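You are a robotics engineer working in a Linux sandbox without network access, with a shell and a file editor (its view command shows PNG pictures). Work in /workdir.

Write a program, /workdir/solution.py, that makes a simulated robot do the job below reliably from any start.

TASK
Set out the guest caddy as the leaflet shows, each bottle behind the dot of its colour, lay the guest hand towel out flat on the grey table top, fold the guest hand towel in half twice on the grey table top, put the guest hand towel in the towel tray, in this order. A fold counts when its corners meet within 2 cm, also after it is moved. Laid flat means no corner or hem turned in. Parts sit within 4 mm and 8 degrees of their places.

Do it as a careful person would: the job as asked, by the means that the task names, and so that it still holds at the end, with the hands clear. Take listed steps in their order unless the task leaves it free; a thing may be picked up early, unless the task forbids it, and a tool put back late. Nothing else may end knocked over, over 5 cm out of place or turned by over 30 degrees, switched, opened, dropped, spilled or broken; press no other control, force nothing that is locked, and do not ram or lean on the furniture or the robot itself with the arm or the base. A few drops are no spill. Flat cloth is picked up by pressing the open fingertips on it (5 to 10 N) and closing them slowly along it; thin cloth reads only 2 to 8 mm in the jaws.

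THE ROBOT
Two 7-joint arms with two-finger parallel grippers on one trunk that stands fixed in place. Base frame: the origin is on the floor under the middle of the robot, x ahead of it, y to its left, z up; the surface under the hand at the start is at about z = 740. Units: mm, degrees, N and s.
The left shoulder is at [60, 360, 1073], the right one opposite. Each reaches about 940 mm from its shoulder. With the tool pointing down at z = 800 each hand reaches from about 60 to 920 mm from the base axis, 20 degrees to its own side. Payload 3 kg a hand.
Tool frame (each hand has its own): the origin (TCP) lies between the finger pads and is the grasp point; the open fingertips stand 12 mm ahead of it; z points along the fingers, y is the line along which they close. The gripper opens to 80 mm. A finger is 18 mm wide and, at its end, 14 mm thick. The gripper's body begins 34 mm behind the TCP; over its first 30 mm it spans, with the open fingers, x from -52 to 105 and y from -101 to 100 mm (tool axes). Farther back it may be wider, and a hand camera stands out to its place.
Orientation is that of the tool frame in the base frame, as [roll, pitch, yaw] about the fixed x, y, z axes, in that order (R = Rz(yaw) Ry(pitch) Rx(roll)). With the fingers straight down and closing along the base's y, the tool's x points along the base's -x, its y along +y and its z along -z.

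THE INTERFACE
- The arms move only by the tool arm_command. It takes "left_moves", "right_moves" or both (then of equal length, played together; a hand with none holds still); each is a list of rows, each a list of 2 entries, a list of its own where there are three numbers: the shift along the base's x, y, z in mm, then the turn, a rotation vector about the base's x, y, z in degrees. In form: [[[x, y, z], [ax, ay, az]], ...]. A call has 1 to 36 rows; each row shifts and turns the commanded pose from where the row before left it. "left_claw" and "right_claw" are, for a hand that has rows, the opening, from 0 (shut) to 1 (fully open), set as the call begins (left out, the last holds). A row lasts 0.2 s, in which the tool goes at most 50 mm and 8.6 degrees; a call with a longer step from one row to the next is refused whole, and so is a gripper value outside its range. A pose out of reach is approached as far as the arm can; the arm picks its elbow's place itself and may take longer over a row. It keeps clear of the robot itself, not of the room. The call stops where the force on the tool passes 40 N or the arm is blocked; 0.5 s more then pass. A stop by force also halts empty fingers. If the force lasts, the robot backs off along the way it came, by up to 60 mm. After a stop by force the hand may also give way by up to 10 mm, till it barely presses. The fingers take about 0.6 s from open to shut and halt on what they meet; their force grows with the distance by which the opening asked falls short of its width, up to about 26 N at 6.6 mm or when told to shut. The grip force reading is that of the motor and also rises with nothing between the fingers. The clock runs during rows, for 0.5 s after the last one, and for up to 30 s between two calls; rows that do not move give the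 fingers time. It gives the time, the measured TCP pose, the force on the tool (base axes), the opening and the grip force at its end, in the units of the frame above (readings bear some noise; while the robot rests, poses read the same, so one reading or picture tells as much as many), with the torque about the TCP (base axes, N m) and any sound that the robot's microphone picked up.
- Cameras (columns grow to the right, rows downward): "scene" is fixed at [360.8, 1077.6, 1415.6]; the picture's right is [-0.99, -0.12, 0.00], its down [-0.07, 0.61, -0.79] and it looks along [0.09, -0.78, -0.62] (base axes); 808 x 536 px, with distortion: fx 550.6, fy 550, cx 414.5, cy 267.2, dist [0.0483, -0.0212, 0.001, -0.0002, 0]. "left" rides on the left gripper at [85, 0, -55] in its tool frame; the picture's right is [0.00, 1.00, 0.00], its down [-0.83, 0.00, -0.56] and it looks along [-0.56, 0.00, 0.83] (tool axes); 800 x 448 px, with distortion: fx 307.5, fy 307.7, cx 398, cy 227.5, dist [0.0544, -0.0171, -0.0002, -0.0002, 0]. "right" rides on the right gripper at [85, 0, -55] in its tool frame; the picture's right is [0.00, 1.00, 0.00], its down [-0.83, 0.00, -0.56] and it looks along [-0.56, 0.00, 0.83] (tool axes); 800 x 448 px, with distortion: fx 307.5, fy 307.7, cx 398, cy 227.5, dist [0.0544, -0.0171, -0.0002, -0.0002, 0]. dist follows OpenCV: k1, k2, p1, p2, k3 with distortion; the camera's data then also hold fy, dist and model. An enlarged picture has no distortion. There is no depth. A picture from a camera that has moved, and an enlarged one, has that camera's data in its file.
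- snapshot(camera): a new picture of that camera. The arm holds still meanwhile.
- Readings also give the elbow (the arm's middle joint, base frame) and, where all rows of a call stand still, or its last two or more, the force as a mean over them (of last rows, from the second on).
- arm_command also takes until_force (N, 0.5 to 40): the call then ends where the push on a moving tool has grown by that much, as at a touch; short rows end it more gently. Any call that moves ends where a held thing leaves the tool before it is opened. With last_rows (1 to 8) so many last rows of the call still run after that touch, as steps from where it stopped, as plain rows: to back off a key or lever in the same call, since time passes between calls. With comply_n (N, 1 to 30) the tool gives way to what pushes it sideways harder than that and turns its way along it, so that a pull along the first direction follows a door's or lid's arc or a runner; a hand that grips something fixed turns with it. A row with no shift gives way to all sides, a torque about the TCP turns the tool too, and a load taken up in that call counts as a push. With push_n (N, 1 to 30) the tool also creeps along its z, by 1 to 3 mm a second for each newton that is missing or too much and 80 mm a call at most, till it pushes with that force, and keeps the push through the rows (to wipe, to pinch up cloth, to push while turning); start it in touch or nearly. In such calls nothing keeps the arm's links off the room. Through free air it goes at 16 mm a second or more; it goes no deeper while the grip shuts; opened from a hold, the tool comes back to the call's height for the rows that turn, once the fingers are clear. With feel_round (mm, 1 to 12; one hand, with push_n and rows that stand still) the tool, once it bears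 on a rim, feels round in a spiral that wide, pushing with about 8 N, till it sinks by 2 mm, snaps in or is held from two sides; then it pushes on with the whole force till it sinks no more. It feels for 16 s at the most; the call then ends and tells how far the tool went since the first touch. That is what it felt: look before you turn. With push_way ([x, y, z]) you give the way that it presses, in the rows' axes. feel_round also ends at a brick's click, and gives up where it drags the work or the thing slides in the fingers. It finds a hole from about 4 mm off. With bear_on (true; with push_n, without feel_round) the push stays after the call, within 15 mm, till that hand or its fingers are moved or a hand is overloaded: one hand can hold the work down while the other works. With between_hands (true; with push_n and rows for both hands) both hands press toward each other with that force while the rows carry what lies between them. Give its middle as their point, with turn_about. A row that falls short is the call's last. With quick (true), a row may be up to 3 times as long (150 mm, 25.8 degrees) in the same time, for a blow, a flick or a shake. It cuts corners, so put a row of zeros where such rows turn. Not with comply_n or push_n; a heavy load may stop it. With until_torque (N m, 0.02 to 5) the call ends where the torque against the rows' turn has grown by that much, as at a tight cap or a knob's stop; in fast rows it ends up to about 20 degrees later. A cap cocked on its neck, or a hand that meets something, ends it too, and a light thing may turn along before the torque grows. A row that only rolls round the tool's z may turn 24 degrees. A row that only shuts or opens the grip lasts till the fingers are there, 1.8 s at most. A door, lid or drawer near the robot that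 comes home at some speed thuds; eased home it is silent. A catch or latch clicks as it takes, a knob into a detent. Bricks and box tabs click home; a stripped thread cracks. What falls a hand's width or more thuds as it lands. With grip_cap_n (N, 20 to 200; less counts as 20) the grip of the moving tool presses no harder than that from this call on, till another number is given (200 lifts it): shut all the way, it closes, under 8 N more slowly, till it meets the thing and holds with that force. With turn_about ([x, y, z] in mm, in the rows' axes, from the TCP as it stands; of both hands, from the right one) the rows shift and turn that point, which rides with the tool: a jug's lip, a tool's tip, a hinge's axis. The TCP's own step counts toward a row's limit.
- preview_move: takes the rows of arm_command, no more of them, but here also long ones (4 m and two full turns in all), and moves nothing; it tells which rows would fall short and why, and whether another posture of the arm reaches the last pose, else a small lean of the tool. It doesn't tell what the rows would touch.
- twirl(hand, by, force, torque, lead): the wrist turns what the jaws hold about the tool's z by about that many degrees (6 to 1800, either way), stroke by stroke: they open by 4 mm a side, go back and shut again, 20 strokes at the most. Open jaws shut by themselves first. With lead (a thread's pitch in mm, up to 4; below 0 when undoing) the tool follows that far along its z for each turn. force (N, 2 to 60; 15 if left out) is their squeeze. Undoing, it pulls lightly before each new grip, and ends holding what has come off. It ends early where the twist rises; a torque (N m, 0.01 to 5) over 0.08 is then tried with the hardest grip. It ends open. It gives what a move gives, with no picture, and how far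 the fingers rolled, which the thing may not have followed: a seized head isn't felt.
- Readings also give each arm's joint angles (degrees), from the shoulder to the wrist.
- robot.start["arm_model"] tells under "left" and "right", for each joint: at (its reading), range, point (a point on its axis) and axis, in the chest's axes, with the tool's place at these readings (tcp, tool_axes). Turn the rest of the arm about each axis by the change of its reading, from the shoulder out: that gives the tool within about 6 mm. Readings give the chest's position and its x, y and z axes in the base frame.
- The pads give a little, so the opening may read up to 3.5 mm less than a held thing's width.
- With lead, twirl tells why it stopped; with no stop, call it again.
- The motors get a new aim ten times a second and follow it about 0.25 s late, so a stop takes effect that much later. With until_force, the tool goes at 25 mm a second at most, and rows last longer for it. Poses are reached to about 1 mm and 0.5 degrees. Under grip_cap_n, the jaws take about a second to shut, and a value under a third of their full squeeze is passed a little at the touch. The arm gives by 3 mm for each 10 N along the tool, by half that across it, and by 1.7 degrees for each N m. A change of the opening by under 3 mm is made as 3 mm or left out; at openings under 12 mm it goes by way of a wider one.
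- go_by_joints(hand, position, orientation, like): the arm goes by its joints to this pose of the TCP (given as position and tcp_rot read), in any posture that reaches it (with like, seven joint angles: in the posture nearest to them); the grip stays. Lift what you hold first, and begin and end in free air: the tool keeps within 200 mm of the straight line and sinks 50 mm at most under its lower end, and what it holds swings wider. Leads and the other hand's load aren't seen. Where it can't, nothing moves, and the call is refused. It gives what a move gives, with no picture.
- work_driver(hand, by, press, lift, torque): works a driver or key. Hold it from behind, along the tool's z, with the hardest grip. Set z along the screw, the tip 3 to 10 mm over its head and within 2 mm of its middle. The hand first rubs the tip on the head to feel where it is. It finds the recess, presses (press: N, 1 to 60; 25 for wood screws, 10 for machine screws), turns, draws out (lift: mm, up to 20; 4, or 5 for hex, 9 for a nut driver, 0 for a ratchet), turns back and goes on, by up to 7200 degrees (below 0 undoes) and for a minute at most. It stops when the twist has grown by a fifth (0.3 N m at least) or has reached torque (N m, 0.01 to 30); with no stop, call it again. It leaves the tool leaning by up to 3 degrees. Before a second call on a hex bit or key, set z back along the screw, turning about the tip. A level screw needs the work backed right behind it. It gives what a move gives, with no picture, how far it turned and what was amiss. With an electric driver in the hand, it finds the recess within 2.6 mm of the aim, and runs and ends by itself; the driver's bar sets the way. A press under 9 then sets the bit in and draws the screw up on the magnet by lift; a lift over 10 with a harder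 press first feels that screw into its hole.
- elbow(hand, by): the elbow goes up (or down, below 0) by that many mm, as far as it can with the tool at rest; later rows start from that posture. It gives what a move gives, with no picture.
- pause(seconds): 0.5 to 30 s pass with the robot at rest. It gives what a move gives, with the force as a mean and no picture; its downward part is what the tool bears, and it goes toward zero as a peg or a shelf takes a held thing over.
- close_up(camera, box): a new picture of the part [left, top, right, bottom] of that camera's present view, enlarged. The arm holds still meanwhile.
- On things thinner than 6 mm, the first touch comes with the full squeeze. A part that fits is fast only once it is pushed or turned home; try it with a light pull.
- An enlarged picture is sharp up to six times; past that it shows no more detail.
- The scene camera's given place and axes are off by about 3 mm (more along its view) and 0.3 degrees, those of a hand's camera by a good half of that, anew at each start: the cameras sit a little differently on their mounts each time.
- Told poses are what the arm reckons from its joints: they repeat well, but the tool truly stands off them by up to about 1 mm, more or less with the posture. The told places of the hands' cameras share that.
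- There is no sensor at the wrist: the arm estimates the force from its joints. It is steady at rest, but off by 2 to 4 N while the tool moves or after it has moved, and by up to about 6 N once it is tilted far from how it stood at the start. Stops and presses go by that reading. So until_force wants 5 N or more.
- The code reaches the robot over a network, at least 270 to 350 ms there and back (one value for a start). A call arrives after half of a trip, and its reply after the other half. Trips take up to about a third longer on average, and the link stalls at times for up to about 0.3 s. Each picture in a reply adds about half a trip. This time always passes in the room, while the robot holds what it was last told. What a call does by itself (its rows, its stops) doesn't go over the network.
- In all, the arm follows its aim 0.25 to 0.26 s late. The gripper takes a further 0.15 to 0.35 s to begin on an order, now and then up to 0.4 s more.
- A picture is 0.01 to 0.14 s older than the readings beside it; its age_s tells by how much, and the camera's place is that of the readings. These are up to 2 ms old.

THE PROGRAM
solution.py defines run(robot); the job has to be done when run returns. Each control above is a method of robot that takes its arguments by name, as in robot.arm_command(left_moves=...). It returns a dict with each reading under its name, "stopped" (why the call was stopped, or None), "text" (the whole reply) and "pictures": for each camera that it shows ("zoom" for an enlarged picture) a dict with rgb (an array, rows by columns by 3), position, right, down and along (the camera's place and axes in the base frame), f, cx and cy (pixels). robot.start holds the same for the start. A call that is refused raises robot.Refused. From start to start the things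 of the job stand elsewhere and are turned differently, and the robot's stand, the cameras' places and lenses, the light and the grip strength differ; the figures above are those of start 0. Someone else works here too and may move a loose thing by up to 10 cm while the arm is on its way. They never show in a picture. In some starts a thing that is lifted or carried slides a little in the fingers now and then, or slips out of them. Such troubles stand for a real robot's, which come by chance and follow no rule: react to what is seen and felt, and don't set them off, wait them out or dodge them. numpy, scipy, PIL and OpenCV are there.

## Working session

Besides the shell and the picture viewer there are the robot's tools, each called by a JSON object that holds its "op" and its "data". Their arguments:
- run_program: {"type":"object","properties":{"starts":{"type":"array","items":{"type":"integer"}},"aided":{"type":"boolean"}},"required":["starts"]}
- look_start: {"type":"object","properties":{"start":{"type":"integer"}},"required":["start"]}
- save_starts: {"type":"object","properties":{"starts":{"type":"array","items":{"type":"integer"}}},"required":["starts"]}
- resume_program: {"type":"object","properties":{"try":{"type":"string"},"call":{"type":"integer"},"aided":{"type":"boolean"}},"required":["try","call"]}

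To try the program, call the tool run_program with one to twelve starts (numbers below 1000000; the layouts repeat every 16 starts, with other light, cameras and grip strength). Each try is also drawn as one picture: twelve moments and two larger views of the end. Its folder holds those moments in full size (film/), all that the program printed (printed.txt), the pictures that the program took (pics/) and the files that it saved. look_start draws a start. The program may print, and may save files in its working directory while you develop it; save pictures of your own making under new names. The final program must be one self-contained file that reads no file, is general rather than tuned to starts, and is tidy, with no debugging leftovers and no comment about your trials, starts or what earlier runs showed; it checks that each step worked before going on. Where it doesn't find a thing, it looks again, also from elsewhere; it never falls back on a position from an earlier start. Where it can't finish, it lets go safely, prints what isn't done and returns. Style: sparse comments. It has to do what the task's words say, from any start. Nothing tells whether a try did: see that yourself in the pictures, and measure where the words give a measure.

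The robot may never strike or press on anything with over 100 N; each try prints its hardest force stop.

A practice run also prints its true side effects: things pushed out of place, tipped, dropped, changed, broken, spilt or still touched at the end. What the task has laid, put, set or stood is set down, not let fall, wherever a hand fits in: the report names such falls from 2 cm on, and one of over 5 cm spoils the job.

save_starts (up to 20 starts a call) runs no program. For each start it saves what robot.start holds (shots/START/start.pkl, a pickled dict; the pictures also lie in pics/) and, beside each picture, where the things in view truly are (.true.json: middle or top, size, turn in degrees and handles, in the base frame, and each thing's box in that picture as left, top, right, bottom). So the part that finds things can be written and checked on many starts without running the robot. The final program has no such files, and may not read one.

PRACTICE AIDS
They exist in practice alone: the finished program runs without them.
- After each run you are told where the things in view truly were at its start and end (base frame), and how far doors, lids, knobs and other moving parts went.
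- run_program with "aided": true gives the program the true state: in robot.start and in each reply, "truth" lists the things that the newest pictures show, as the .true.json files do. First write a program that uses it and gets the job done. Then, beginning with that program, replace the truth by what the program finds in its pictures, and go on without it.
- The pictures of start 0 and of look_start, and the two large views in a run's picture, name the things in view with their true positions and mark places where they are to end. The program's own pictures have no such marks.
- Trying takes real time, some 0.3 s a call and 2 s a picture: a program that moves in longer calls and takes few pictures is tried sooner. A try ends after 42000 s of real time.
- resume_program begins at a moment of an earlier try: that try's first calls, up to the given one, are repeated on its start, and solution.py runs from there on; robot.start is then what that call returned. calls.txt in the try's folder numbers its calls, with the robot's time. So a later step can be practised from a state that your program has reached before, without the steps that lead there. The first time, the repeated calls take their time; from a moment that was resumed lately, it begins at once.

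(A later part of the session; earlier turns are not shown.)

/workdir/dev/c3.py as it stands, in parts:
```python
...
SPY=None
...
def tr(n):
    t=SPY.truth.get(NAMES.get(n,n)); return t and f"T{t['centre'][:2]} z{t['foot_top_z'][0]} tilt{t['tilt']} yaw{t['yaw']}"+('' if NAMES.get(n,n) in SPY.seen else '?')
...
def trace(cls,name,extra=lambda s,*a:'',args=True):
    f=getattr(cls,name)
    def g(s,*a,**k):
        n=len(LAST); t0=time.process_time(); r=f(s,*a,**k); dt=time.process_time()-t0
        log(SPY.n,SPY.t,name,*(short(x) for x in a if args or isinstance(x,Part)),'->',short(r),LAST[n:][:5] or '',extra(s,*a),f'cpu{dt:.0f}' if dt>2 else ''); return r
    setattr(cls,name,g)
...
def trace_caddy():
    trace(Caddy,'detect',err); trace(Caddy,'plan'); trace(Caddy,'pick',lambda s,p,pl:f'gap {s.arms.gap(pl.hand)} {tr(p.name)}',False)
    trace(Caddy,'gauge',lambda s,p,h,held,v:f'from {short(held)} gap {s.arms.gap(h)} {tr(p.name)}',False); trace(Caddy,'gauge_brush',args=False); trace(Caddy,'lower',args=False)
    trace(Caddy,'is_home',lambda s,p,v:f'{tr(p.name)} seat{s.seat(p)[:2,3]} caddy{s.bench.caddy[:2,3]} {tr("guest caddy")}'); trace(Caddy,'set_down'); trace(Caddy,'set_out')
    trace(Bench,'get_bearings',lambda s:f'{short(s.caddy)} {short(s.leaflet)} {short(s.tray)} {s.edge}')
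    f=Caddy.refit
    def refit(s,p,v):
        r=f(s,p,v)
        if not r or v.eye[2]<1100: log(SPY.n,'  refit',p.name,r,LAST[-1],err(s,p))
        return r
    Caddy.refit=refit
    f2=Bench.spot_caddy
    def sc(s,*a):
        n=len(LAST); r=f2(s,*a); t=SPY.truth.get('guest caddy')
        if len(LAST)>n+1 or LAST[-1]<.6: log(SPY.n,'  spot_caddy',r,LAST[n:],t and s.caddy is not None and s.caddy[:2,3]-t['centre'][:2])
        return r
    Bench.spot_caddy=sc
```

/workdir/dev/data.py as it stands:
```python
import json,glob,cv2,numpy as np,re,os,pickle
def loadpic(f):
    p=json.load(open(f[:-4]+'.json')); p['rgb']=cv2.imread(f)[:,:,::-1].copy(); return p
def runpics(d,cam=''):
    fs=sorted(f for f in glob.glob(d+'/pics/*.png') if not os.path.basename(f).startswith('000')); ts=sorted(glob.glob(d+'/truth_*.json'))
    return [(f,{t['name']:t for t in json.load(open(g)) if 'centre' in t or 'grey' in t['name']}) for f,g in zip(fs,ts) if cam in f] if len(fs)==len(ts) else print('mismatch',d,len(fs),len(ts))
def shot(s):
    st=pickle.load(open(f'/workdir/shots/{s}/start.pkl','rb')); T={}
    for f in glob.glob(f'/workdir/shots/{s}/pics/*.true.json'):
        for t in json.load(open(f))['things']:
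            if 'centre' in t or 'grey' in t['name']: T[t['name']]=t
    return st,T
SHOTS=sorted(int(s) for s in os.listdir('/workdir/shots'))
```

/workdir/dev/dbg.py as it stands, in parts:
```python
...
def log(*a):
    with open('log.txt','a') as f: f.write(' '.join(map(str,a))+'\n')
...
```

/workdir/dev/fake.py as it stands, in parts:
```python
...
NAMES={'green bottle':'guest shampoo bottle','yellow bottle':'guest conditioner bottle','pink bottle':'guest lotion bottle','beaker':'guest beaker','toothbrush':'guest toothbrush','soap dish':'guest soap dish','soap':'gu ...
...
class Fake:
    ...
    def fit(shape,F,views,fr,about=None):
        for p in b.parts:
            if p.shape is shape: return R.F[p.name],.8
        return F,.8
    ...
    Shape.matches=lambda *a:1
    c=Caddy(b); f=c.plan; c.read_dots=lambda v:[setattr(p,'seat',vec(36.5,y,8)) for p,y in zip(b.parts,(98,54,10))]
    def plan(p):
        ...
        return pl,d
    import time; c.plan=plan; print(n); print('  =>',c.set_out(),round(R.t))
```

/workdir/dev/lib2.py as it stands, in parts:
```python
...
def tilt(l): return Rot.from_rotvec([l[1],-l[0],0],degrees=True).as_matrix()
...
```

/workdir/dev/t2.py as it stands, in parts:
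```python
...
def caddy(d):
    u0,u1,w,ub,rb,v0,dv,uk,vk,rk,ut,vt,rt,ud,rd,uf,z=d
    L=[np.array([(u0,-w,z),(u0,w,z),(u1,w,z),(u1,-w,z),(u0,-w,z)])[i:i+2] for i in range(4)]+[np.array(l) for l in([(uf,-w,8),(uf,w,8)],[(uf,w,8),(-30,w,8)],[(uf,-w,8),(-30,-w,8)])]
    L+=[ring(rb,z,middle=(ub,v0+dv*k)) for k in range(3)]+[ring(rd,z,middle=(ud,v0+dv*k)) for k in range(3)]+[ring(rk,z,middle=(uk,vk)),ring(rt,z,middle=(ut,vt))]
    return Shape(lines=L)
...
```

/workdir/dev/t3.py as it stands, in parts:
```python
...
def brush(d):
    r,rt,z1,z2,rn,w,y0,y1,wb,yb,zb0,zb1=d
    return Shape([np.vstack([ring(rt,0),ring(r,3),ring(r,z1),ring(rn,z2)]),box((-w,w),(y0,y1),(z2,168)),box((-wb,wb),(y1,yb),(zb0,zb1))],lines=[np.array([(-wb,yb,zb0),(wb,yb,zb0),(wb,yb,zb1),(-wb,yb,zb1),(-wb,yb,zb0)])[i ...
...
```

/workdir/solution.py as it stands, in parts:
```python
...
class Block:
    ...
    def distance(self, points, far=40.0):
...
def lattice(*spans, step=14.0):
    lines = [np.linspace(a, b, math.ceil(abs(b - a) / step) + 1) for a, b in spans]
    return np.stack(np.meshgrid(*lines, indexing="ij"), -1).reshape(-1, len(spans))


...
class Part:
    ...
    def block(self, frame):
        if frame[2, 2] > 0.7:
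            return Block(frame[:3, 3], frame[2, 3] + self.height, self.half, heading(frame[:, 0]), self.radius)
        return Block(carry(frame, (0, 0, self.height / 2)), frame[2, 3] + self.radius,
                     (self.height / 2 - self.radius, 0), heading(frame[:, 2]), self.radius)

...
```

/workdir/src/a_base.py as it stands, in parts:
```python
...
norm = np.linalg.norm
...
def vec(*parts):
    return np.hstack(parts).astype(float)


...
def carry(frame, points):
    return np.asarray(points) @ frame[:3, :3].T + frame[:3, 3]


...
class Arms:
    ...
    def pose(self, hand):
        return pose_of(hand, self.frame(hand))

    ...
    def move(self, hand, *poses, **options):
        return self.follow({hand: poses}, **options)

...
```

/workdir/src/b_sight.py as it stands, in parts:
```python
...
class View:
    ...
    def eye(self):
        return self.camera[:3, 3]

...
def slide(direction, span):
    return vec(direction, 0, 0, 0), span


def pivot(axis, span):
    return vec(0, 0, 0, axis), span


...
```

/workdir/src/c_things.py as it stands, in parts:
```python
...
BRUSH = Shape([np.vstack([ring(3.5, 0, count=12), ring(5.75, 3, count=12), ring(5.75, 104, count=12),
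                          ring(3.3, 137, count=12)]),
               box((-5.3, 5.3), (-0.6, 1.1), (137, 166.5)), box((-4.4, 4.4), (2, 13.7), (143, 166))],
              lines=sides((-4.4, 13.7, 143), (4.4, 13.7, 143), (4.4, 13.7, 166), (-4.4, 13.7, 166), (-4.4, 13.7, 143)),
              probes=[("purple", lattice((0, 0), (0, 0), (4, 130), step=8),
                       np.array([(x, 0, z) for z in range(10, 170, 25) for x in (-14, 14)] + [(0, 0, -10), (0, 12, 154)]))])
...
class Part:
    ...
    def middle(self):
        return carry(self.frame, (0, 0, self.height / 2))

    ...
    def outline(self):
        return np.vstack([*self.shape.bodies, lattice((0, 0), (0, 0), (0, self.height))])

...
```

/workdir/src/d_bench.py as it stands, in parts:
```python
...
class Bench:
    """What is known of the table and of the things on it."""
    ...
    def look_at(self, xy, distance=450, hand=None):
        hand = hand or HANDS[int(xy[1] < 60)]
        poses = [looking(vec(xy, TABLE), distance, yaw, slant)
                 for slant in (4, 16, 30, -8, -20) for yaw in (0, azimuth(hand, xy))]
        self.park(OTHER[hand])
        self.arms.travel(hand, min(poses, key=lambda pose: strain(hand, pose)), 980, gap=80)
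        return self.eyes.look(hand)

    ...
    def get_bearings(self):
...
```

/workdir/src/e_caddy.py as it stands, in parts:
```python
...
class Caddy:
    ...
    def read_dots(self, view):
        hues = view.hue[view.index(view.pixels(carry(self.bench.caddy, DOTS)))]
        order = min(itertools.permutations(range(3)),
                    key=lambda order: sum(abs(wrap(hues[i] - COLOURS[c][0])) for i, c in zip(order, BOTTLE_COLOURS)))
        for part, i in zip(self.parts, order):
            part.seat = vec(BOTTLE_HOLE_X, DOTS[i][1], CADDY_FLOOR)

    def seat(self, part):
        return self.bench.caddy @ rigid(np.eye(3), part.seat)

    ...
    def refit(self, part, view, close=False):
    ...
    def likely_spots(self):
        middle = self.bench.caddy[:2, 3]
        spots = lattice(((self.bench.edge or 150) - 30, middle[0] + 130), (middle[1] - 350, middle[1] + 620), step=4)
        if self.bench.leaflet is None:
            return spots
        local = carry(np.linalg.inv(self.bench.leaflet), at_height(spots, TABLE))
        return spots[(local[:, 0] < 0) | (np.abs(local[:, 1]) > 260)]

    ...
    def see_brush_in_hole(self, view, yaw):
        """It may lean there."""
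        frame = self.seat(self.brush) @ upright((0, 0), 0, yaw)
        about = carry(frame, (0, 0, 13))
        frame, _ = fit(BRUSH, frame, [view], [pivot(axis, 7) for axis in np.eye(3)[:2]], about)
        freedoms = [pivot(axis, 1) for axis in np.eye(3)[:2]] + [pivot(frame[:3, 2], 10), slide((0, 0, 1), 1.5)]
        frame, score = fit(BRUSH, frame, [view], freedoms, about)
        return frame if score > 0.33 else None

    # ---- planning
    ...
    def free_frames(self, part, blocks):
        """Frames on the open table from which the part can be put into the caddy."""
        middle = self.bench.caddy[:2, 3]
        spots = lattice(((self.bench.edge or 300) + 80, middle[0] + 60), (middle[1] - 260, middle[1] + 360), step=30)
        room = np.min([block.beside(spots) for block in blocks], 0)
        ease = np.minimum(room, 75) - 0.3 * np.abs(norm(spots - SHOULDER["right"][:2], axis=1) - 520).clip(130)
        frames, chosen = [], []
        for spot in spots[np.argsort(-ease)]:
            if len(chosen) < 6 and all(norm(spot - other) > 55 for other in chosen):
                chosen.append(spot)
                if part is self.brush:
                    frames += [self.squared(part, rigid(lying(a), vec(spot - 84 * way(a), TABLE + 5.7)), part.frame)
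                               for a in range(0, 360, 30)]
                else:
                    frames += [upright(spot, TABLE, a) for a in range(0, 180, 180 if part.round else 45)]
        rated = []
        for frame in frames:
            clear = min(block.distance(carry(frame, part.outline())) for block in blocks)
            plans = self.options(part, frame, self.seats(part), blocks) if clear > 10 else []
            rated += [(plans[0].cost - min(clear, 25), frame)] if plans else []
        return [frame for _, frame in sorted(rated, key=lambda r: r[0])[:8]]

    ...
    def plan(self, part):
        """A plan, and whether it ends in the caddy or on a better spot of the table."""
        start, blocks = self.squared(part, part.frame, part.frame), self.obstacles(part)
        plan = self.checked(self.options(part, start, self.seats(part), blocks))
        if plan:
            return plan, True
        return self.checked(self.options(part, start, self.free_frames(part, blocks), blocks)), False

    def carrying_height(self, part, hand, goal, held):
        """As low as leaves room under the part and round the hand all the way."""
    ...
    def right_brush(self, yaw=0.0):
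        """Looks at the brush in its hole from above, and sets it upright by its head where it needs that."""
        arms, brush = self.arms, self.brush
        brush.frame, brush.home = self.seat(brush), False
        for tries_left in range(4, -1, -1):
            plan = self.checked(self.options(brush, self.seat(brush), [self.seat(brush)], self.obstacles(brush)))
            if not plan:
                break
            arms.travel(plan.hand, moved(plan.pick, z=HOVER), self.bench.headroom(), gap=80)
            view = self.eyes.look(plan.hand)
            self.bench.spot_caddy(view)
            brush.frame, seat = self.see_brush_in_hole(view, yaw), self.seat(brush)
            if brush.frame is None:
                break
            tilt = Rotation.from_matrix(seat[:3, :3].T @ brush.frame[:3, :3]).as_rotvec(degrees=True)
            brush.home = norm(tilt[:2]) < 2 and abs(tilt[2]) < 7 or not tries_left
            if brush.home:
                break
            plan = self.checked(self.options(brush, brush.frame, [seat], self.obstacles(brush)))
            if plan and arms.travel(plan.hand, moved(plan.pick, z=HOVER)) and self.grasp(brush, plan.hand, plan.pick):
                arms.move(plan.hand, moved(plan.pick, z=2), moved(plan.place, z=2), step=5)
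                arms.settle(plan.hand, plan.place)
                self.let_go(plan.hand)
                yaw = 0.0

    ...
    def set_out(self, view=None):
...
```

```bash
cd /workdir; python - <<'E'
def sub(f,a,b):
    s=open(f).read(); assert s.count(a)>=1,(f,a); open(f,'w').write(s.replace(a,b,1))
E='src/e_caddy.py'
sub(E,'''        about = carry(frame, (0, 0, 13))
        frame, _ = fit(BRUSH, frame, [view], [pivot(axis, 7) for axis in np.eye(3)[:2]], about)
        freedoms = [pivot(axis, 1) for axis in np.eye(3)[:2]] + [pivot(frame[:3, 2], 10), slide((0, 0, 1), 1.5)]
        frame, score = fit(BRUSH, frame, [view], freedoms, about)
        return frame if score > 0.33 else None
''','''        frame, score = fit(BRUSH, frame, [view], [pivot(axis, 7) for axis in np.eye(3)[:2]], carry(frame, (0, 0, 13)))
        return frame if score > 0.28 else None
''')
sub(E,'''            tilt = Rotation.from_matrix(seat[:3, :3].T @ brush.frame[:3, :3]).as_rotvec(degrees=True)
            brush.home = norm(tilt[:2]) < 2 and abs(tilt[2]) < 6 or not tries_left
'''.replace('< 6','< 7'),'''            brush.home = norm((brush.middle() - seat[:3, 3])[:2]) < 3 and abs(yaw) < 20 or not tries_left
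''')
s=open('dev/c3.py').read()
s=s.replace("trace(Caddy,'detect',err);","trace(Caddy,'detect',err); trace(Caddy,'recover',err); trace(Caddy,'carrying_height',args=False); trace(Caddy,'see_brush_in_hole',lambda s,*a:tr('toothbrush'));")
s=s.replace("def refit(s,p,v):\n        r=f(s,p,v)","def refit(s,p,v,**k):\n        r=f(s,p,v,**k)").replace("trace(Caddy,'set_down')","trace(Caddy,'set_down',args=False)")
open('dev/c3.py','w').write(s)
s=open('dev/fake.py').read().replace("c.set_out()","c.set_out(b.get_bearings())").replace("c.read_dots=lambda v:[setattr(p,'seat',vec(36.5,y,8)) for p,y in zip(b.parts,(98,54,10))]","[setattr(p,'seat',vec(36.5,y,8)) for p,y in zip(b.parts,(98,54,10))]")
open('dev/fake.py','w').write(s)
E
cat > dev/c4.py <<'E'
import random
@guarded
def run(robot):
    trace_caddy(); rnd=random.SystemRandom()
    b=Bench(robot); c=Caddy(b); v=b.get_bearings(); c.read_dots(v)
    drops=set(rnd.choices([p.name for p in c.parts],[1,1,1,4,3,2,1],k=3)); log('DROPS',drops); ins=c.insert
    def insert(part,plan,held):
        if part.name in drops:
            drops.remove(part.name); a,h=b.arms,plan.hand
            z=c.carrying_height(part,h,plan.place,held) if part is not c.brush else rnd.uniform(800,900)
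            p=a.pose(h); q=p+rnd.uniform(.2,.9)*(plan.place-p) if part is not c.brush else p+vec(rnd.uniform(0,60),rnd.uniform(0,60),0,0,0,0); q[2]=p[2]=z
            a.move(h,p,q,step=30); a.move(h,q+vec(8,3,0,0,0,0),q+vec(16,6,0,0,0,0),q+vec(24,9,0,0,0,0),gap=80); log(SPY.n,'DROPPED',part.name,q); return False
        return ins(part,plan,held)
    c.insert=insert
    c.set_out(v); b.look_at(b.caddy[:2,3]-(10,0),330)
    for p in c.parts:
        t=SPY.truth[NAMES[p.name]]; log('FINAL',p.name,p.home,vec(t['centre'][:2])-SPY.truth['guest caddy']['centre'][:2]-p.seat[:2],tr(p.name))
E
(timeout 570 python dev/fake.py 0 6 9 > /tmp/f1 2>&1 &  timeout 570 python dev/fake.py 13 14 11 > /tmp/f2 2>&1; wait); cat /tmp/f1 /tmp/f2
```

```text
0
   toothbrush False (80, 'right', array([ 329., -184.,  766.,   84.,   -2.,  -15.]), array([ 624., -398.,  755.,   90.,   -0.,  -15.])) 6
  => [] 268
6
  => [] 243
9
  => [] 230
13
   toothbrush False (97, 'left', array([ 241., -310.,  765., -265.,   -0.,    5.]), array([210.,  37., 754.,  30.,   4.,   2.])) 5
   soap True (70, 'right', array([ 302., -397.,  765.,    1.,  -30.,   -1.]), array([ 450., -194.,  780.,  180.,   30.,   -0.])) 0
  => [] 281
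14
   toothbrush False (91, 'right', array([ 287., -192.,  767.,   90.,    0.,  -30.]), array([318., 142., 756.,  90.,  -0., -30.])) 5
  => [] 293
11
  => [] 229
```

```bash
cd /workdir; python - <<'E'
def sub(f,a,b):
    s=open(f).read(); assert s.count(a)>=1,(f,a); open(f,'w').write(s.replace(a,b,1))
E='src/e_caddy.py'
sub(E,'''            clear = min(block.distance(carry(frame, part.outline())) for block in blocks)
''','''            points = carry(frame, part.outline())
            clear = min(points[:, 0].min() - edge - 40, *(block.distance(points) for block in blocks))
''')
sub(E,'''        middle = self.bench.caddy[:2, 3]
        spots = lattice(((self.bench.edge or 300) + 80,''','''        middle, edge = self.bench.caddy[:2, 3], self.bench.edge or 390
        spots = lattice((edge + 80,''')
E
timeout 500 python dev/fake.py 13 14; cat src/*.py dev/dbg.py dev/c3.py dev/c4.py > solution.py; python -c "import ast;ast.parse(open('solution.py').read())"
```

```text
13
   toothbrush False (102, 'left', array([ 233., -221.,  764.,  -85.,    0.,   -0.]), array([ 421.,  -29.,  753., -120.,    0.,    0.])) 5
   soap True (70, 'right', array([ 302., -397.,  765.,    1.,  -30.,   -1.]), array([ 450., -194.,  780.,  180.,   30.,   -0.])) 0
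  => [] 269
14
   toothbrush False (82, 'left', array([ 287., -281.,  766., -270.,    0.,   10.]), array([421.,  32., 754.,  -0.,  10.,  -0.])) 4
  => [] 311
```

{"op": "run_program", "data": {"starts": [16,19,22,23,24,25,26,27,28,30,31,21], "aided": true}}

```text
start 16: the program ran to its end; ended at 1618 s after 826 calls; force stops 0; side effects: none; picture: runs/018_start16/film.png
truly, at the start (base frame, mm): guest shampoo bottle middle [392.0, -57.0, 786.0], turned -105.0 degrees; guest conditioner bottle middle [401.0, -124.0, 786.0], turned -81.0 degrees; guest lotion bottle middle [530.0, 4.0, 786.0], turned 49.0 degrees; guest beaker middle [419.0, -332.0, 783.0], turned 76.0 degrees; guest soap dish middle [416.0, -207.0, 748.0], turned -90.0 degrees; guest soap middle [389.0, 15.0, 751.0], turned -128.0 degrees; guest toothbrush middle [327.0, -206.0, 761.0], turned -6.0 degrees; guest hand towel middle [465.0, 258.0, 761.0], its own corners [[486.0, 194.0, 743.0], [562.0, 260.0, 743.0], [552.0, 345.0, 743.0], [307.0, 329.0, 744.0]], 29% lying open; grey table top top [638.0, 200.0, 740.0], turned -90.0 degrees; towel tray top [495.0, 592.0, 746.0], turned -86.0 degrees; guest caddy middle [592.0, -160.0, 757.0], turned -90.0 degrees; caddy leaflet middle [829.0, -127.0, 873.0], turned -99.0 degrees; towel tray middle [495.0, 592.0, 757.0], turned -86.0 degrees; toothbrush rest middle [331.0, -182.0, 749.0], turned -96.0 degrees
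truly, at the end (base frame, mm): guest shampoo bottle middle [624.0, -62.0, 794.0], turned -104.0 degrees; guest conditioner bottle middle [625.0, -106.0, 794.0], turned -79.0 degrees; guest lotion bottle middle [627.0, -151.0, 794.0], turned 50.0 degrees; guest beaker middle [622.0, -207.0, 791.0], turned 161.0 degrees; guest soap dish middle [554.0, -95.0, 756.0], turned -89.0 degrees; guest soap middle [553.0, -94.0, 764.0], turned 92.0 degrees; guest toothbrush middle [468.0, -419.0, 746.0], turned 0.0 degrees; guest hand towel middle [465.0, 258.0, 761.0], its own corners [[486.0, 194.0, 743.0], [562.0, 260.0, 743.0], [552.0, 345.0, 743.0], [307.0, 329.0, 744.0]], 29% lying open; grey table top top [638.0, 200.0, 740.0], turned -90.0 degrees; towel tray top [495.0, 592.0, 746.0], turned -86.0 degrees; guest caddy middle [590.0, -161.0, 757.0], turned -89.0 degrees; caddy leaflet middle [829.0, -127.0, 873.0], turned -99.0 degrees; toothbrush rest middle [329.0, -182.0, 749.0], turned -96.0 degrees; towel tray middle [495.0, 592.0, 757.0], turned -86.0 degrees

start 19: the program ran to its end; ended at 1090 s after 522 calls; force stops 0; side effects: none; picture: runs/018_start19/film.png
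truly, at the start (base frame, mm): guest shampoo bottle middle [403.0, -168.0, 786.0], turned -92.0 degrees; guest conditioner bottle middle [491.0, -309.0, 786.0], turned -75.0 degrees; guest lotion bottle middle [489.0, -104.0, 786.0], turned 80.0 degrees; guest beaker middle [482.0, -374.0, 783.0], turned 179.0 degrees; guest soap dish middle [374.0, -439.0, 748.0], turned 0.0 degrees; guest soap middle [457.0, -239.0, 751.0], turned -39.0 degrees; guest toothbrush middle [331.0, -274.0, 761.0], turned -35.0 degrees; guest hand towel middle [467.0, 102.0, 761.0], its own corners [[466.0, 32.0, 743.0], [560.0, 66.0, 743.0], [583.0, 159.0, 743.0], [339.0, 221.0, 748.0]], 30% lying open; grey table top top [638.0, 100.0, 740.0], turned -90.0 degrees; towel tray top [487.0, 505.0, 746.0], turned -81.0 degrees; guest caddy middle [592.0, -260.0, 757.0], turned -90.0 degrees; caddy leaflet middle [802.0, -172.0, 873.0], turned -92.0 degrees; toothbrush rest middle [346.0, -255.0, 749.0], turned -125.0 degrees; towel tray middle [487.0, 505.0, 757.0], turned -81.0 degrees
truly, at the end (base frame, mm): guest shampoo bottle middle [628.0, -162.0, 794.0], turned 89.0 degrees; guest conditioner bottle middle [628.0, -205.0, 794.0], turned -75.0 degrees; guest lotion bottle middle [629.0, -249.0, 794.0], turned 75.0 degrees; guest beaker middle [621.0, -305.0, 791.0], turned -180.0 degrees; guest soap dish middle [556.0, -194.0, 756.0], turned 90.0 degrees; guest soap middle [553.0, -192.0, 764.0], turned -91.0 degrees; guest toothbrush middle [627.0, -358.0, 832.0], turned -90.0 degrees; guest hand towel middle [467.0, 102.0, 761.0], its own corners [[466.0, 32.0, 743.0], [560.0, 66.0, 743.0], [583.0, 159.0, 743.0], [339.0, 221.0, 748.0]], 30% lying open; grey table top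 top [638.0, 100.0, 740.0], turned -90.0 degrees; towel tray top [487.0, 505.0, 746.0], turned -81.0 degrees; guest caddy middle [591.0, -260.0, 757.0], turned -90.0 degrees; caddy leaflet middle [802.0, -172.0, 873.0], turned -92.0 degrees; toothbrush rest middle [345.0, -255.0, 749.0], turned -125.0 degrees; towel tray middle [487.0, 505.0, 757.0], turned -81.0 degrees

start 22: the program ran to its end; ended at 445 s after 195 calls; force stops 0; side effects: none; picture: runs/018_start22/film.png
truly, at the start (base frame, mm): guest shampoo bottle middle [527.0, -347.0, 786.0], turned -116.0 degrees; guest conditioner bottle middle [572.0, -422.0, 786.0], turned -62.0 degrees; guest lotion bottle middle [544.0, -259.0, 786.0], turned -116.0 degrees; guest beaker middle [485.0, -512.0, 783.0], turned -132.0 degrees; guest soap dish middle [505.0, -194.0, 748.0], turned -174.0 degrees; guest soap middle [613.0, -581.0, 751.0], turned -149.0 degrees; guest toothbrush middle [460.0, -369.0, 761.0], turned 8.0 degrees; guest hand towel middle [559.0, 25.0, 762.0], its own corners [[569.0, -43.0, 743.0], [658.0, 7.0, 743.0], [660.0, 98.0, 743.0], [413.0, 118.0, 752.0]], 30% lying open; grey table top top [738.0, 0.0, 740.0], turned -90.0 degrees; towel tray top [644.0, 352.0, 746.0], turned -68.0 degrees; toothbrush rest middle [458.0, -345.0, 749.0], turned -82.0 degrees; guest caddy middle [692.0, -360.0, 757.0], turned -90.0 degrees; towel tray middle [644.0, 352.0, 757.0], turned -68.0 degrees; caddy leaflet middle [907.0, -366.0, 873.0], turned -98.0 degrees
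truly, at the end (base frame, mm): guest shampoo bottle middle [728.0, -261.0, 794.0], turned -115.0 degrees; guest conditioner bottle middle [532.0, -390.0, 755.0], turned -94.0 degrees; guest lotion bottle middle [730.0, -349.0, 794.0], turned -116.0 degrees; guest beaker middle [540.0, -451.0, 766.0], turned -95.0 degrees; guest soap dish middle [656.0, -295.0, 756.0], turned 90.0 degrees; guest soap middle [655.0, -294.0, 764.0], turned 89.0 degrees; guest toothbrush middle [730.0, -457.0, 832.0], turned -89.0 degrees; guest hand towel middle [559.0, 25.0, 762.0], its own corners [[569.0, -43.0, 743.0], [658.0, 7.0, 743.0], [660.0, 98.0, 743.0], [413.0, 118.0, 752.0]], 30% lying open; grey table top top [738.0, 0.0, 740.0], turned -90.0 degrees; towel tray top [644.0, 352.0, 746.0], turned -68.0 degrees; guest caddy middle [692.0, -360.0, 757.0], turned -90.0 degrees; caddy leaflet middle [907.0, -366.0, 873.0], turned -98.0 degrees; toothbrush rest middle [456.0, -345.0, 749.0], turned -84.0 degrees

start 23: the program ran to its end; ended at 498 s after 286 calls; force stops 0; side effects: none; picture: runs/018_start23/film.png
truly, at the start (base frame, mm): guest shampoo bottle middle [517.0, -238.0, 786.0], turned -74.0 degrees; guest conditioner bottle middle [457.0, -206.0, 786.0], turned -107.0 degrees; guest lotion bottle middle [632.0, -84.0, 786.0], turned -81.0 degrees; guest beaker middle [518.0, -423.0, 783.0], turned -135.0 degrees; guest soap dish middle [443.0, -84.0, 748.0], turned -19.0 degrees; guest soap middle [459.0, -317.0, 751.0], turned -97.0 degrees; guest toothbrush middle [390.0, -254.0, 761.0], turned 3.0 degrees; guest hand towel middle [560.0, 168.0, 761.0], its own corners [[583.0, 101.0, 743.0], [658.0, 165.0, 743.0],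 [643.0, 267.0, 743.0], [400.0, 240.0, 750.0]], 31% lying open; grey table top top [688.0, 100.0, 740.0], turned -90.0 degrees; towel tray top [634.0, 421.0, 746.0], turned -79.0 degrees; guest caddy middle [642.0, -260.0, 757.0], turned -90.0 degrees; caddy leaflet middle [878.0, -207.0, 873.0], turned -90.0 degrees; toothbrush rest middle [390.0, -230.0, 749.0], turned -87.0 degrees; towel tray middle [634.0, 421.0, 757.0], turned -79.0 degrees
truly, at the end (base frame, mm): guest shampoo bottle middle [678.0, -162.0, 794.0], turned -74.0 degrees; guest conditioner bottle middle [679.0, -206.0, 794.0], turned -106.0 degrees; guest lotion bottle middle [679.0, -250.0, 794.0], turned -76.0 degrees; guest beaker middle [673.0, -307.0, 791.0], turned 13.0 degrees; guest soap dish middle [606.0, -195.0, 756.0], turned -90.0 degrees; guest soap middle [605.0, -195.0, 764.0], turned -89.0 degrees; guest toothbrush middle [677.0, -354.0, 832.0], turned -91.0 degrees; guest hand towel middle [560.0, 168.0, 761.0], its own corners [[583.0, 101.0, 743.0], [658.0, 165.0, 743.0], [643.0, 267.0, 743.0], [400.0, 240.0, 750.0]], 31% lying open; grey table top top [688.0, 100.0, 740.0], turned -90.0 degrees; towel tray top [634.0, 421.0, 746.0], turned -79.0 degrees; guest caddy middle [642.0, -260.0, 757.0], turned -90.0 degrees; caddy leaflet middle [878.0, -207.0, 873.0], turned -90.0 degrees; toothbrush rest middle [391.0, -230.0, 749.0], turned -87.0 degrees

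start 24: the program ran to its end; ended at 1404 s after 747 calls; force stops 0; side effects: none; picture: runs/018_start24/film.png
truly, at the start (base frame, mm): guest shampoo bottle middle [458.0, -277.0, 786.0], turned -167.0 degrees; guest conditioner bottle middle [514.0, -324.0, 786.0], turned -109.0 degrees; guest lotion bottle middle [515.0, -236.0, 786.0], turned -18.0 degrees; guest beaker middle [502.0, -511.0, 783.0], turned -84.0 degrees; guest soap dish middle [501.0, -132.0, 748.0], turned 102.0 degrees; guest soap middle [500.0, -423.0, 751.0], turned -83.0 degrees; guest toothbrush middle [395.0, -379.0, 761.0], turned 1.0 degrees; guest hand towel middle [535.0, 144.0, 766.0], its own corners [[567.0, 83.0, 743.0], [632.0, 150.0, 743.0], [606.0, 247.0, 773.0], [369.0, 194.0, 744.0]], 28% lying open; grey table top top [688.0, 50.0, 740.0], turned -90.0 degrees; towel tray top [646.0, 365.0, 746.0], turned -64.0 degrees; toothbrush rest middle [396.0, -355.0, 749.0], turned -89.0 degrees; towel tray middle [646.0, 365.0, 757.0], turned -64.0 degrees; guest caddy middle [642.0, -310.0, 757.0], turned -90.0 degrees; caddy leaflet middle [851.0, -211.0, 873.0], turned -88.0 degrees
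truly, at the end (base frame, mm): guest shampoo bottle middle [678.0, -211.0, 794.0], turned -166.0 degrees; guest conditioner bottle middle [677.0, -256.0, 794.0], turned -162.0 degrees; guest lotion bottle middle [679.0, -300.0, 794.0], turned -17.0 degrees; guest beaker middle [556.0, -408.0, 770.0], turned -88.0 degrees; guest soap dish middle [606.0, -245.0, 756.0], turned 90.0 degrees; guest soap middle [604.0, -242.0, 764.0], turned -90.0 degrees; guest toothbrush middle [680.0, -401.0, 832.0], turned -88.0 degrees; guest hand towel middle [535.0, 144.0, 766.0], its own corners [[567.0, 83.0, 743.0], [632.0, 150.0, 743.0], [606.0, 247.0, 773.0], [369.0, 194.0, 744.0]], 28% lying open; grey table top top [688.0, 50.0, 740.0], turned -90.0 degrees; towel tray top [646.0, 365.0, 746.0], turned -64.0 degrees; guest caddy middle [641.0, -310.0, 757.0], turned -90.0 degrees; caddy leaflet middle [851.0, -211.0, 873.0], turned -88.0 degrees; toothbrush rest middle [394.0, -355.0, 749.0], turned -89.0 degrees

start 25: the program ran to its end; ended at 441 s after 226 calls; force stops 0; side effects: none; picture: runs/018_start25/film.png
truly, at the start (base frame, mm): guest shampoo bottle middle [537.0, -326.0, 786.0], turned -88.0 degrees; guest conditioner bottle middle [518.0, -406.0, 786.0], turned -104.0 degrees; guest lotion bottle middle [649.0, -196.0, 786.0], turned -76.0 degrees; guest beaker middle [404.0, -519.0, 783.0], turned -141.0 degrees; guest soap dish middle [461.0, -320.0, 748.0], turned -79.0 degrees; guest soap middle [451.0, -432.0, 751.0], turned -84.0 degrees; guest toothbrush middle [380.0, -380.0, 761.0], turned -10.0 degrees; guest hand towel middle [541.0, -4.0, 762.0], its own corners [[577.0, -67.0, 743.0], [646.0, 13.0,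 743.0], [619.0, 90.0, 743.0], [368.0, 39.0, 750.0]], 31% lying open; grey table top top [688.0, 0.0, 740.0], turned -90.0 degrees; towel tray top [629.0, 373.0, 746.0], turned -69.0 degrees; toothbrush rest middle [386.0, -357.0, 749.0], turned -100.0 degrees; guest caddy middle [642.0, -360.0, 757.0], turned -90.0 degrees; towel tray middle [629.0, 373.0, 757.0], turned -69.0 degrees
truly, at the end (base frame, mm): guest shampoo bottle middle [678.0, -262.0, 794.0], turned -88.0 degrees; guest conditioner bottle middle [678.0, -305.0, 794.0], turned -104.0 degrees; guest lotion bottle middle [678.0, -349.0, 794.0], turned -62.0 degrees; guest beaker middle [671.0, -406.0, 791.0], turned -141.0 degrees; guest soap dish middle [606.0, -295.0, 756.0], turned -90.0 degrees; guest soap middle [603.0, -290.0, 764.0], turned -90.0 degrees; guest toothbrush middle [420.0, -352.0, 746.0], turned 180.0 degrees; guest hand towel middle [541.0, -4.0, 762.0], its own corners [[577.0, -67.0, 743.0], [646.0, 13.0, 743.0], [619.0, 90.0, 743.0], [368.0, 39.0, 750.0]], 31% lying open; grey table top top [688.0, 0.0, 740.0], turned -90.0 degrees; towel tray top [629.0, 373.0, 746.0], turned -69.0 degrees; guest caddy middle [642.0, -360.0, 757.0], turned -90.0 degrees; caddy leaflet middle [885.0, -298.0, 873.0], turned -94.0 degrees; toothbrush rest middle [386.0, -357.0, 749.0], turned -100.0 degrees

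start 26: the program ran to its end; ended at 394 s after 217 calls; force stops 0; side effects: none; picture: runs/018_start26/film.png
truly, at the start (base frame, mm): guest shampoo bottle middle [524.0, -312.0, 786.0], turned -56.0 degrees; guest conditioner bottle middle [574.0, -410.0, 786.0], turned -112.0 degrees; guest lotion bottle middle [462.0, -221.0, 786.0], turned 67.0 degrees; guest beaker middle [473.0, -513.0, 783.0], turned -128.0 degrees; guest soap dish middle [558.0, -151.0, 748.0], turned 177.0 degrees; guest soap middle [648.0, -562.0, 751.0], turned -40.0 degrees; guest toothbrush middle [443.0, -365.0, 761.0], turned -14.0 degrees; guest hand towel middle [576.0, -14.0, 762.0], its own corners [[592.0, -81.0, 743.0], [677.0, -26.0, 743.0], [666.0, 76.0, 743.0], [423.0, 66.0, 747.0]], 29% lying open; grey table top top [738.0, 0.0, 740.0], turned -90.0 degrees; towel tray top [710.0, 374.0, 746.0], turned -68.0 degrees; toothbrush rest middle [450.0, -343.0, 749.0], turned -104.0 degrees; guest caddy middle [692.0, -360.0, 757.0], turned -90.0 degrees; towel tray middle [710.0, 374.0, 757.0], turned -68.0 degrees; caddy leaflet middle [965.0, -327.0, 873.0], turned -90.0 degrees
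truly, at the end (base frame, mm): guest shampoo bottle middle [728.0, -262.0, 794.0], turned -56.0 degrees; guest conditioner bottle middle [727.0, -305.0, 794.0], turned -105.0 degrees; guest lotion bottle middle [727.0, -350.0, 794.0], turned 68.0 degrees; guest beaker middle [721.0, -406.0, 791.0], turned -128.0 degrees; guest soap dish middle [656.0, -295.0, 756.0], turned 90.0 degrees; guest soap middle [656.0, -291.0, 764.0], turned -91.0 degrees; guest toothbrush middle [489.0, -327.0, 746.0], turned -14.0 degrees; guest hand towel middle [576.0, -14.0, 762.0], its own corners [[592.0, -81.0, 743.0], [677.0, -26.0, 743.0], [666.0, 76.0, 743.0], [423.0, 66.0, 747.0]], 29% lying open; grey table top top [738.0, 0.0, 740.0], turned -90.0 degrees; towel tray top [710.0, 374.0, 746.0], turned -68.0 degrees; guest caddy middle [692.0, -360.0, 757.0], turned -90.0 degrees; toothbrush rest middle [450.0, -343.0, 749.0], turned -104.0 degrees; caddy leaflet middle [965.0, -327.0, 873.0], turned -90.0 degrees

start 27: the program ran to its end; ended at 517 s after 282 calls; force stops 0; side effects: none; picture: runs/018_start27/film.png
truly, at the start (base frame, mm): guest shampoo bottle middle [463.0, -386.0, 786.0], turned -68.0 degrees; guest conditioner bottle middle [537.0, -498.0, 786.0], turned 90.0 degrees; guest lotion bottle middle [633.0, -244.0, 786.0], turned -102.0 degrees; guest beaker middle [435.0, -598.0, 783.0], turned -54.0 degrees; guest soap dish middle [478.0, -240.0, 748.0], turned -113.0 degrees; guest soap middle [613.0, -631.0, 751.0], turned 162.0 degrees; guest toothbrush middle [398.0, -417.0, 761.0], turned -5.0 degrees; guest hand towel middle [600.0, -21.0, 762.0], its own corners [[631.0, -82.0, 743.0], [697.0, -12.0, 743.0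], [682.0, 71.0, 743.0], [441.0, 39.0, 752.0]], 29% lying open; grey table top top [688.0, -50.0, 740.0], turned -90.0 degrees; towel tray top [575.0, 299.0, 746.0], turned -113.0 degrees; towel tray middle [575.0, 299.0, 757.0], turned -113.0 degrees; toothbrush rest middle [401.0, -393.0, 749.0], turned -95.0 degrees; guest caddy middle [642.0, -410.0, 757.0], turned -90.0 degrees
truly, at the end (base frame, mm): guest shampoo bottle middle [677.0, -312.0, 794.0], turned -68.0 degrees; guest conditioner bottle middle [676.0, -356.0, 794.0], turned 91.0 degrees; guest lotion bottle middle [676.0, -400.0, 794.0], turned -86.0 degrees; guest beaker middle [672.0, -457.0, 791.0], turned -51.0 degrees; guest soap dish middle [605.0, -345.0, 756.0], turned -89.0 degrees; guest soap middle [603.0, -344.0, 764.0], turned 90.0 degrees; guest toothbrush middle [678.0, -508.0, 832.0], turned -84.0 degrees; guest hand towel middle [600.0, -21.0, 762.0], its own corners [[631.0, -82.0, 743.0], [697.0, -12.0, 743.0], [682.0, 71.0, 743.0], [441.0, 39.0, 752.0]], 29% lying open; grey table top top [688.0, -50.0, 740.0], turned -90.0 degrees; guest caddy middle [641.0, -410.0, 757.0], turned -90.0 degrees; caddy leaflet middle [870.0, -447.0, 873.0], turned -94.0 degrees; toothbrush rest middle [402.0, -393.0, 749.0], turned -96.0 degrees

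start 28: the program ran to its end; ended at 677 s after 324 calls; force stops 0; side effects: none; picture: runs/018_start28/film.png
truly, at the start (base frame, mm): guest shampoo bottle middle [420.0, -263.0, 786.0], turned 42.0 degrees; guest conditioner bottle middle [478.0, -254.0, 786.0], turned -104.0 degrees; guest lotion bottle middle [578.0, -95.0, 786.0], turned -59.0 degrees; guest beaker middle [452.0, -367.0, 783.0], turned 167.0 degrees; guest soap dish middle [427.0, -493.0, 748.0], turned 138.0 degrees; guest soap middle [363.0, -28.0, 751.0], turned 154.0 degrees; guest toothbrush middle [329.0, -253.0, 761.0], turned -23.0 degrees; guest hand towel middle [524.0, 149.0, 762.0], its own corners [[556.0, 87.0, 743.0], [619.0, 161.0, 743.0], [591.0, 258.0, 743.0], [350.0, 191.0, 750.0]], 31% lying open; grey table top top [638.0, 100.0, 740.0], turned -90.0 degrees; towel tray top [583.0, 475.0, 746.0], turned -76.0 degrees; guest caddy middle [592.0, -260.0, 757.0], turned -90.0 degrees; caddy leaflet middle [795.0, -218.0, 873.0], turned -83.0 degrees; toothbrush rest middle [339.0, -232.0, 749.0], turned -113.0 degrees; towel tray middle [583.0, 475.0, 757.0], turned -76.0 degrees
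truly, at the end (base frame, mm): guest shampoo bottle middle [627.0, -162.0, 794.0], turned 42.0 degrees; guest conditioner bottle middle [449.0, -325.0, 755.0], turned 88.0 degrees; guest lotion bottle middle [628.0, -251.0, 794.0], turned -58.0 degrees; guest beaker middle [621.0, -306.0, 791.0], turned 168.0 degrees; guest soap dish middle [554.0, -195.0, 756.0], turned 90.0 degrees; guest soap middle [552.0, -195.0, 764.0], turned 90.0 degrees; guest toothbrush middle [630.0, -359.0, 832.0], turned -89.0 degrees; guest hand towel middle [524.0, 149.0, 762.0], its own corners [[556.0, 87.0, 743.0], [619.0, 161.0, 743.0], [591.0, 258.0, 743.0], [350.0, 191.0, 750.0]], 31% lying open; grey table top top [638.0, 100.0, 740.0], turned -90.0 degrees; towel tray top [583.0, 475.0, 746.0], turned -76.0 degrees; guest caddy middle [591.0, -260.0, 757.0], turned -90.0 degrees; caddy leaflet middle [795.0, -218.0, 873.0], turned -83.0 degrees; toothbrush rest middle [339.0, -232.0, 749.0], turned -113.0 degrees

start 30: the program ran to its end; ended at 1233 s after 450 calls; force stops 0; side effects: none; picture: runs/018_start30/film.png
truly, at the start (base frame, mm): guest shampoo bottle middle [348.0, -100.0, 786.0], turned -17.0 degrees; guest conditioner bottle middle [383.0, -300.0, 786.0], turned -146.0 degrees; guest lotion bottle middle [438.0, -33.0, 786.0], turned 175.0 degrees; guest beaker middle [305.0, -399.0, 783.0], turned -75.0 degrees; guest soap dish middle [352.0, -14.0, 748.0], turned -147.0 degrees; guest soap middle [342.0, -167.0, 751.0], turned 94.0 degrees; guest toothbrush middle [287.0, -214.0, 761.0], turned 0.0 degrees; guest hand towel middle [445.0, 213.0, 761.0], its own corners [[448.0, 145.0, 743.0], [541.0, 188.0, 743.0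], [555.0, 268.0, 743.0], [309.0, 320.0, 748.0]], 30% lying open; grey table top top [588.0, 150.0, 740.0], turned -90.0 degrees; towel tray top [449.0, 557.0, 746.0], turned -61.0 degrees; caddy leaflet middle [765.0, -162.0, 873.0], turned -89.0 degrees; guest caddy middle [542.0, -210.0, 757.0], turned -90.0 degrees; towel tray middle [449.0, 557.0, 757.0], turned -61.0 degrees; toothbrush rest middle [288.0, -190.0, 749.0], turned -90.0 degrees
truly, at the end (base frame, mm): guest shampoo bottle middle [577.0, -113.0, 794.0], turned -17.0 degrees; guest conditioner bottle middle [579.0, -156.0, 794.0], turned -173.0 degrees; guest lotion bottle middle [513.0, -159.0, 764.0], turned 179.0 degrees; guest beaker middle [573.0, -255.0, 791.0], turned -165.0 degrees; guest soap dish middle [352.0, -14.0, 748.0], turned -147.0 degrees; guest soap middle [342.0, -167.0, 751.0], turned 94.0 degrees; guest toothbrush middle [473.0, -471.0, 746.0], turned -180.0 degrees; guest hand towel middle [445.0, 213.0, 761.0], its own corners [[448.0, 145.0, 743.0], [541.0, 188.0, 743.0], [555.0, 268.0, 743.0], [309.0, 320.0, 748.0]], 30% lying open; grey table top top [588.0, 150.0, 740.0], turned -90.0 degrees; towel tray top [449.0, 557.0, 746.0], turned -61.0 degrees; guest caddy middle [541.0, -210.0, 757.0], turned -90.0 degrees; caddy leaflet middle [765.0, -162.0, 873.0], turned -89.0 degrees; toothbrush rest middle [289.0, -190.0, 749.0], turned -90.0 degrees; towel tray middle [449.0, 557.0, 757.0], turned -61.0 degrees

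start 31: the program ran to its end; ended at 576 s after 295 calls; force stops 0; side effects: none; picture: runs/018_start31/film.png
truly, at the start (base frame, mm): guest shampoo bottle middle [452.0, -221.0, 786.0], turned -100.0 degrees; guest conditioner bottle middle [542.0, -414.0, 786.0], turned 167.0 degrees; guest lotion bottle middle [504.0, -252.0, 786.0], turned -80.0 degrees; guest beaker middle [584.0, -557.0, 783.0], turned -105.0 degrees; guest soap dish middle [418.0, -100.0, 748.0], turned -96.0 degrees; guest soap middle [491.0, -342.0, 751.0], turned 104.0 degrees; guest toothbrush middle [386.0, -341.0, 761.0], turned -22.0 degrees; guest hand towel middle [552.0, 33.0, 762.0], its own corners [[577.0, -32.0, 743.0], [651.0, 31.0, 743.0], [640.0, 127.0, 743.0], [397.0, 107.0, 745.0]], 28% lying open; grey table top top [688.0, 50.0, 740.0], turned -90.0 degrees; towel tray top [603.0, 386.0, 746.0], turned -61.0 degrees; towel tray middle [603.0, 386.0, 757.0], turned -61.0 degrees; guest caddy middle [642.0, -310.0, 757.0], turned -90.0 degrees; caddy leaflet middle [860.0, -284.0, 873.0], turned -100.0 degrees; toothbrush rest middle [396.0, -319.0, 749.0], turned -112.0 degrees
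truly, at the end (base frame, mm): guest shampoo bottle middle [678.0, -212.0, 794.0], turned -100.0 degrees; guest conditioner bottle middle [678.0, -256.0, 794.0], turned 166.0 degrees; guest lotion bottle middle [679.0, -300.0, 794.0], turned -79.0 degrees; guest beaker middle [672.0, -356.0, 791.0], turned -104.0 degrees; guest soap dish middle [606.0, -244.0, 756.0], turned -90.0 degrees; guest soap middle [605.0, -247.0, 764.0], turned 93.0 degrees; guest toothbrush middle [679.0, -410.0, 832.0], turned -90.0 degrees; guest hand towel middle [552.0, 33.0, 762.0], its own corners [[577.0, -32.0, 743.0], [651.0, 31.0, 743.0], [640.0, 127.0, 743.0], [397.0, 107.0, 745.0]], 28% lying open; grey table top top [688.0, 50.0, 740.0], turned -90.0 degrees; towel tray top [603.0, 386.0, 746.0], turned -61.0 degrees; guest caddy middle [642.0, -310.0, 757.0], turned -90.0 degrees; caddy leaflet middle [860.0, -284.0, 873.0], turned -100.0 degrees; toothbrush rest middle [396.0, -320.0, 749.0], turned -112.0 degrees

start 21: the program ran to its end; ended at 1198 s after 672 calls; force stops 0; side effects: none; picture: runs/018_start21/film.png
truly, at the start (base frame, mm): guest shampoo bottle middle [492.0, -516.0, 786.0], turned -79.0 degrees; guest conditioner bottle middle [552.0, -568.0, 786.0], turned -55.0 degrees; guest lotion bottle middle [561.0, -480.0, 786.0], turned -120.0 degrees; guest beaker middle [618.0, -748.0, 783.0], turned 58.0 degrees; guest soap dish middle [461.0, -425.0, 748.0], turned -48.0 degrees; guest soap middle [629.0, -357.0, 751.0], turned -159.0 degrees; guest toothbrush middle [439.0, -574.0, 761.0], turned 0.0 degrees; guest hand towel middle [586.0, -165.0, 762.0], its own corners [[618.0, -229.0, 743.0], [684.0, -155.0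, 743.0], [655.0, -57.0, 743.0], [412.0, -122.0, 750.0]], 31% lying open; grey table top top [738.0, -200.0, 740.0], turned -90.0 degrees; towel tray top [592.0, 119.0, 746.0], turned -115.0 degrees; toothbrush rest middle [440.0, -550.0, 749.0], turned -90.0 degrees; towel tray middle [592.0, 119.0, 757.0], turned -115.0 degrees; guest caddy middle [692.0, -560.0, 757.0], turned -90.0 degrees
truly, at the end (base frame, mm): guest shampoo bottle middle [728.0, -463.0, 794.0], turned -32.0 degrees; guest conditioner bottle middle [727.0, -506.0, 794.0], turned -55.0 degrees; guest lotion bottle middle [728.0, -550.0, 794.0], turned 83.0 degrees; guest beaker middle [722.0, -605.0, 791.0], turned 179.0 degrees; guest soap dish middle [655.0, -495.0, 756.0], turned -90.0 degrees; guest soap middle [653.0, -493.0, 764.0], turned 91.0 degrees; guest toothbrush middle [735.0, -654.0, 832.0], turned -47.0 degrees; guest hand towel middle [586.0, -165.0, 762.0], its own corners [[618.0, -229.0, 743.0], [684.0, -155.0, 743.0], [655.0, -57.0, 743.0], [412.0, -122.0, 750.0]], 31% lying open; grey table top top [738.0, -200.0, 740.0], turned -90.0 degrees; towel tray top [592.0, 119.0, 746.0], turned -115.0 degrees; guest caddy middle [691.0, -560.0, 757.0], turned -90.0 degrees; caddy leaflet middle [879.0, -625.0, 873.0], turned -90.0 degrees; toothbrush rest middle [442.0, -550.0, 749.0], turned -90.0 degrees
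```

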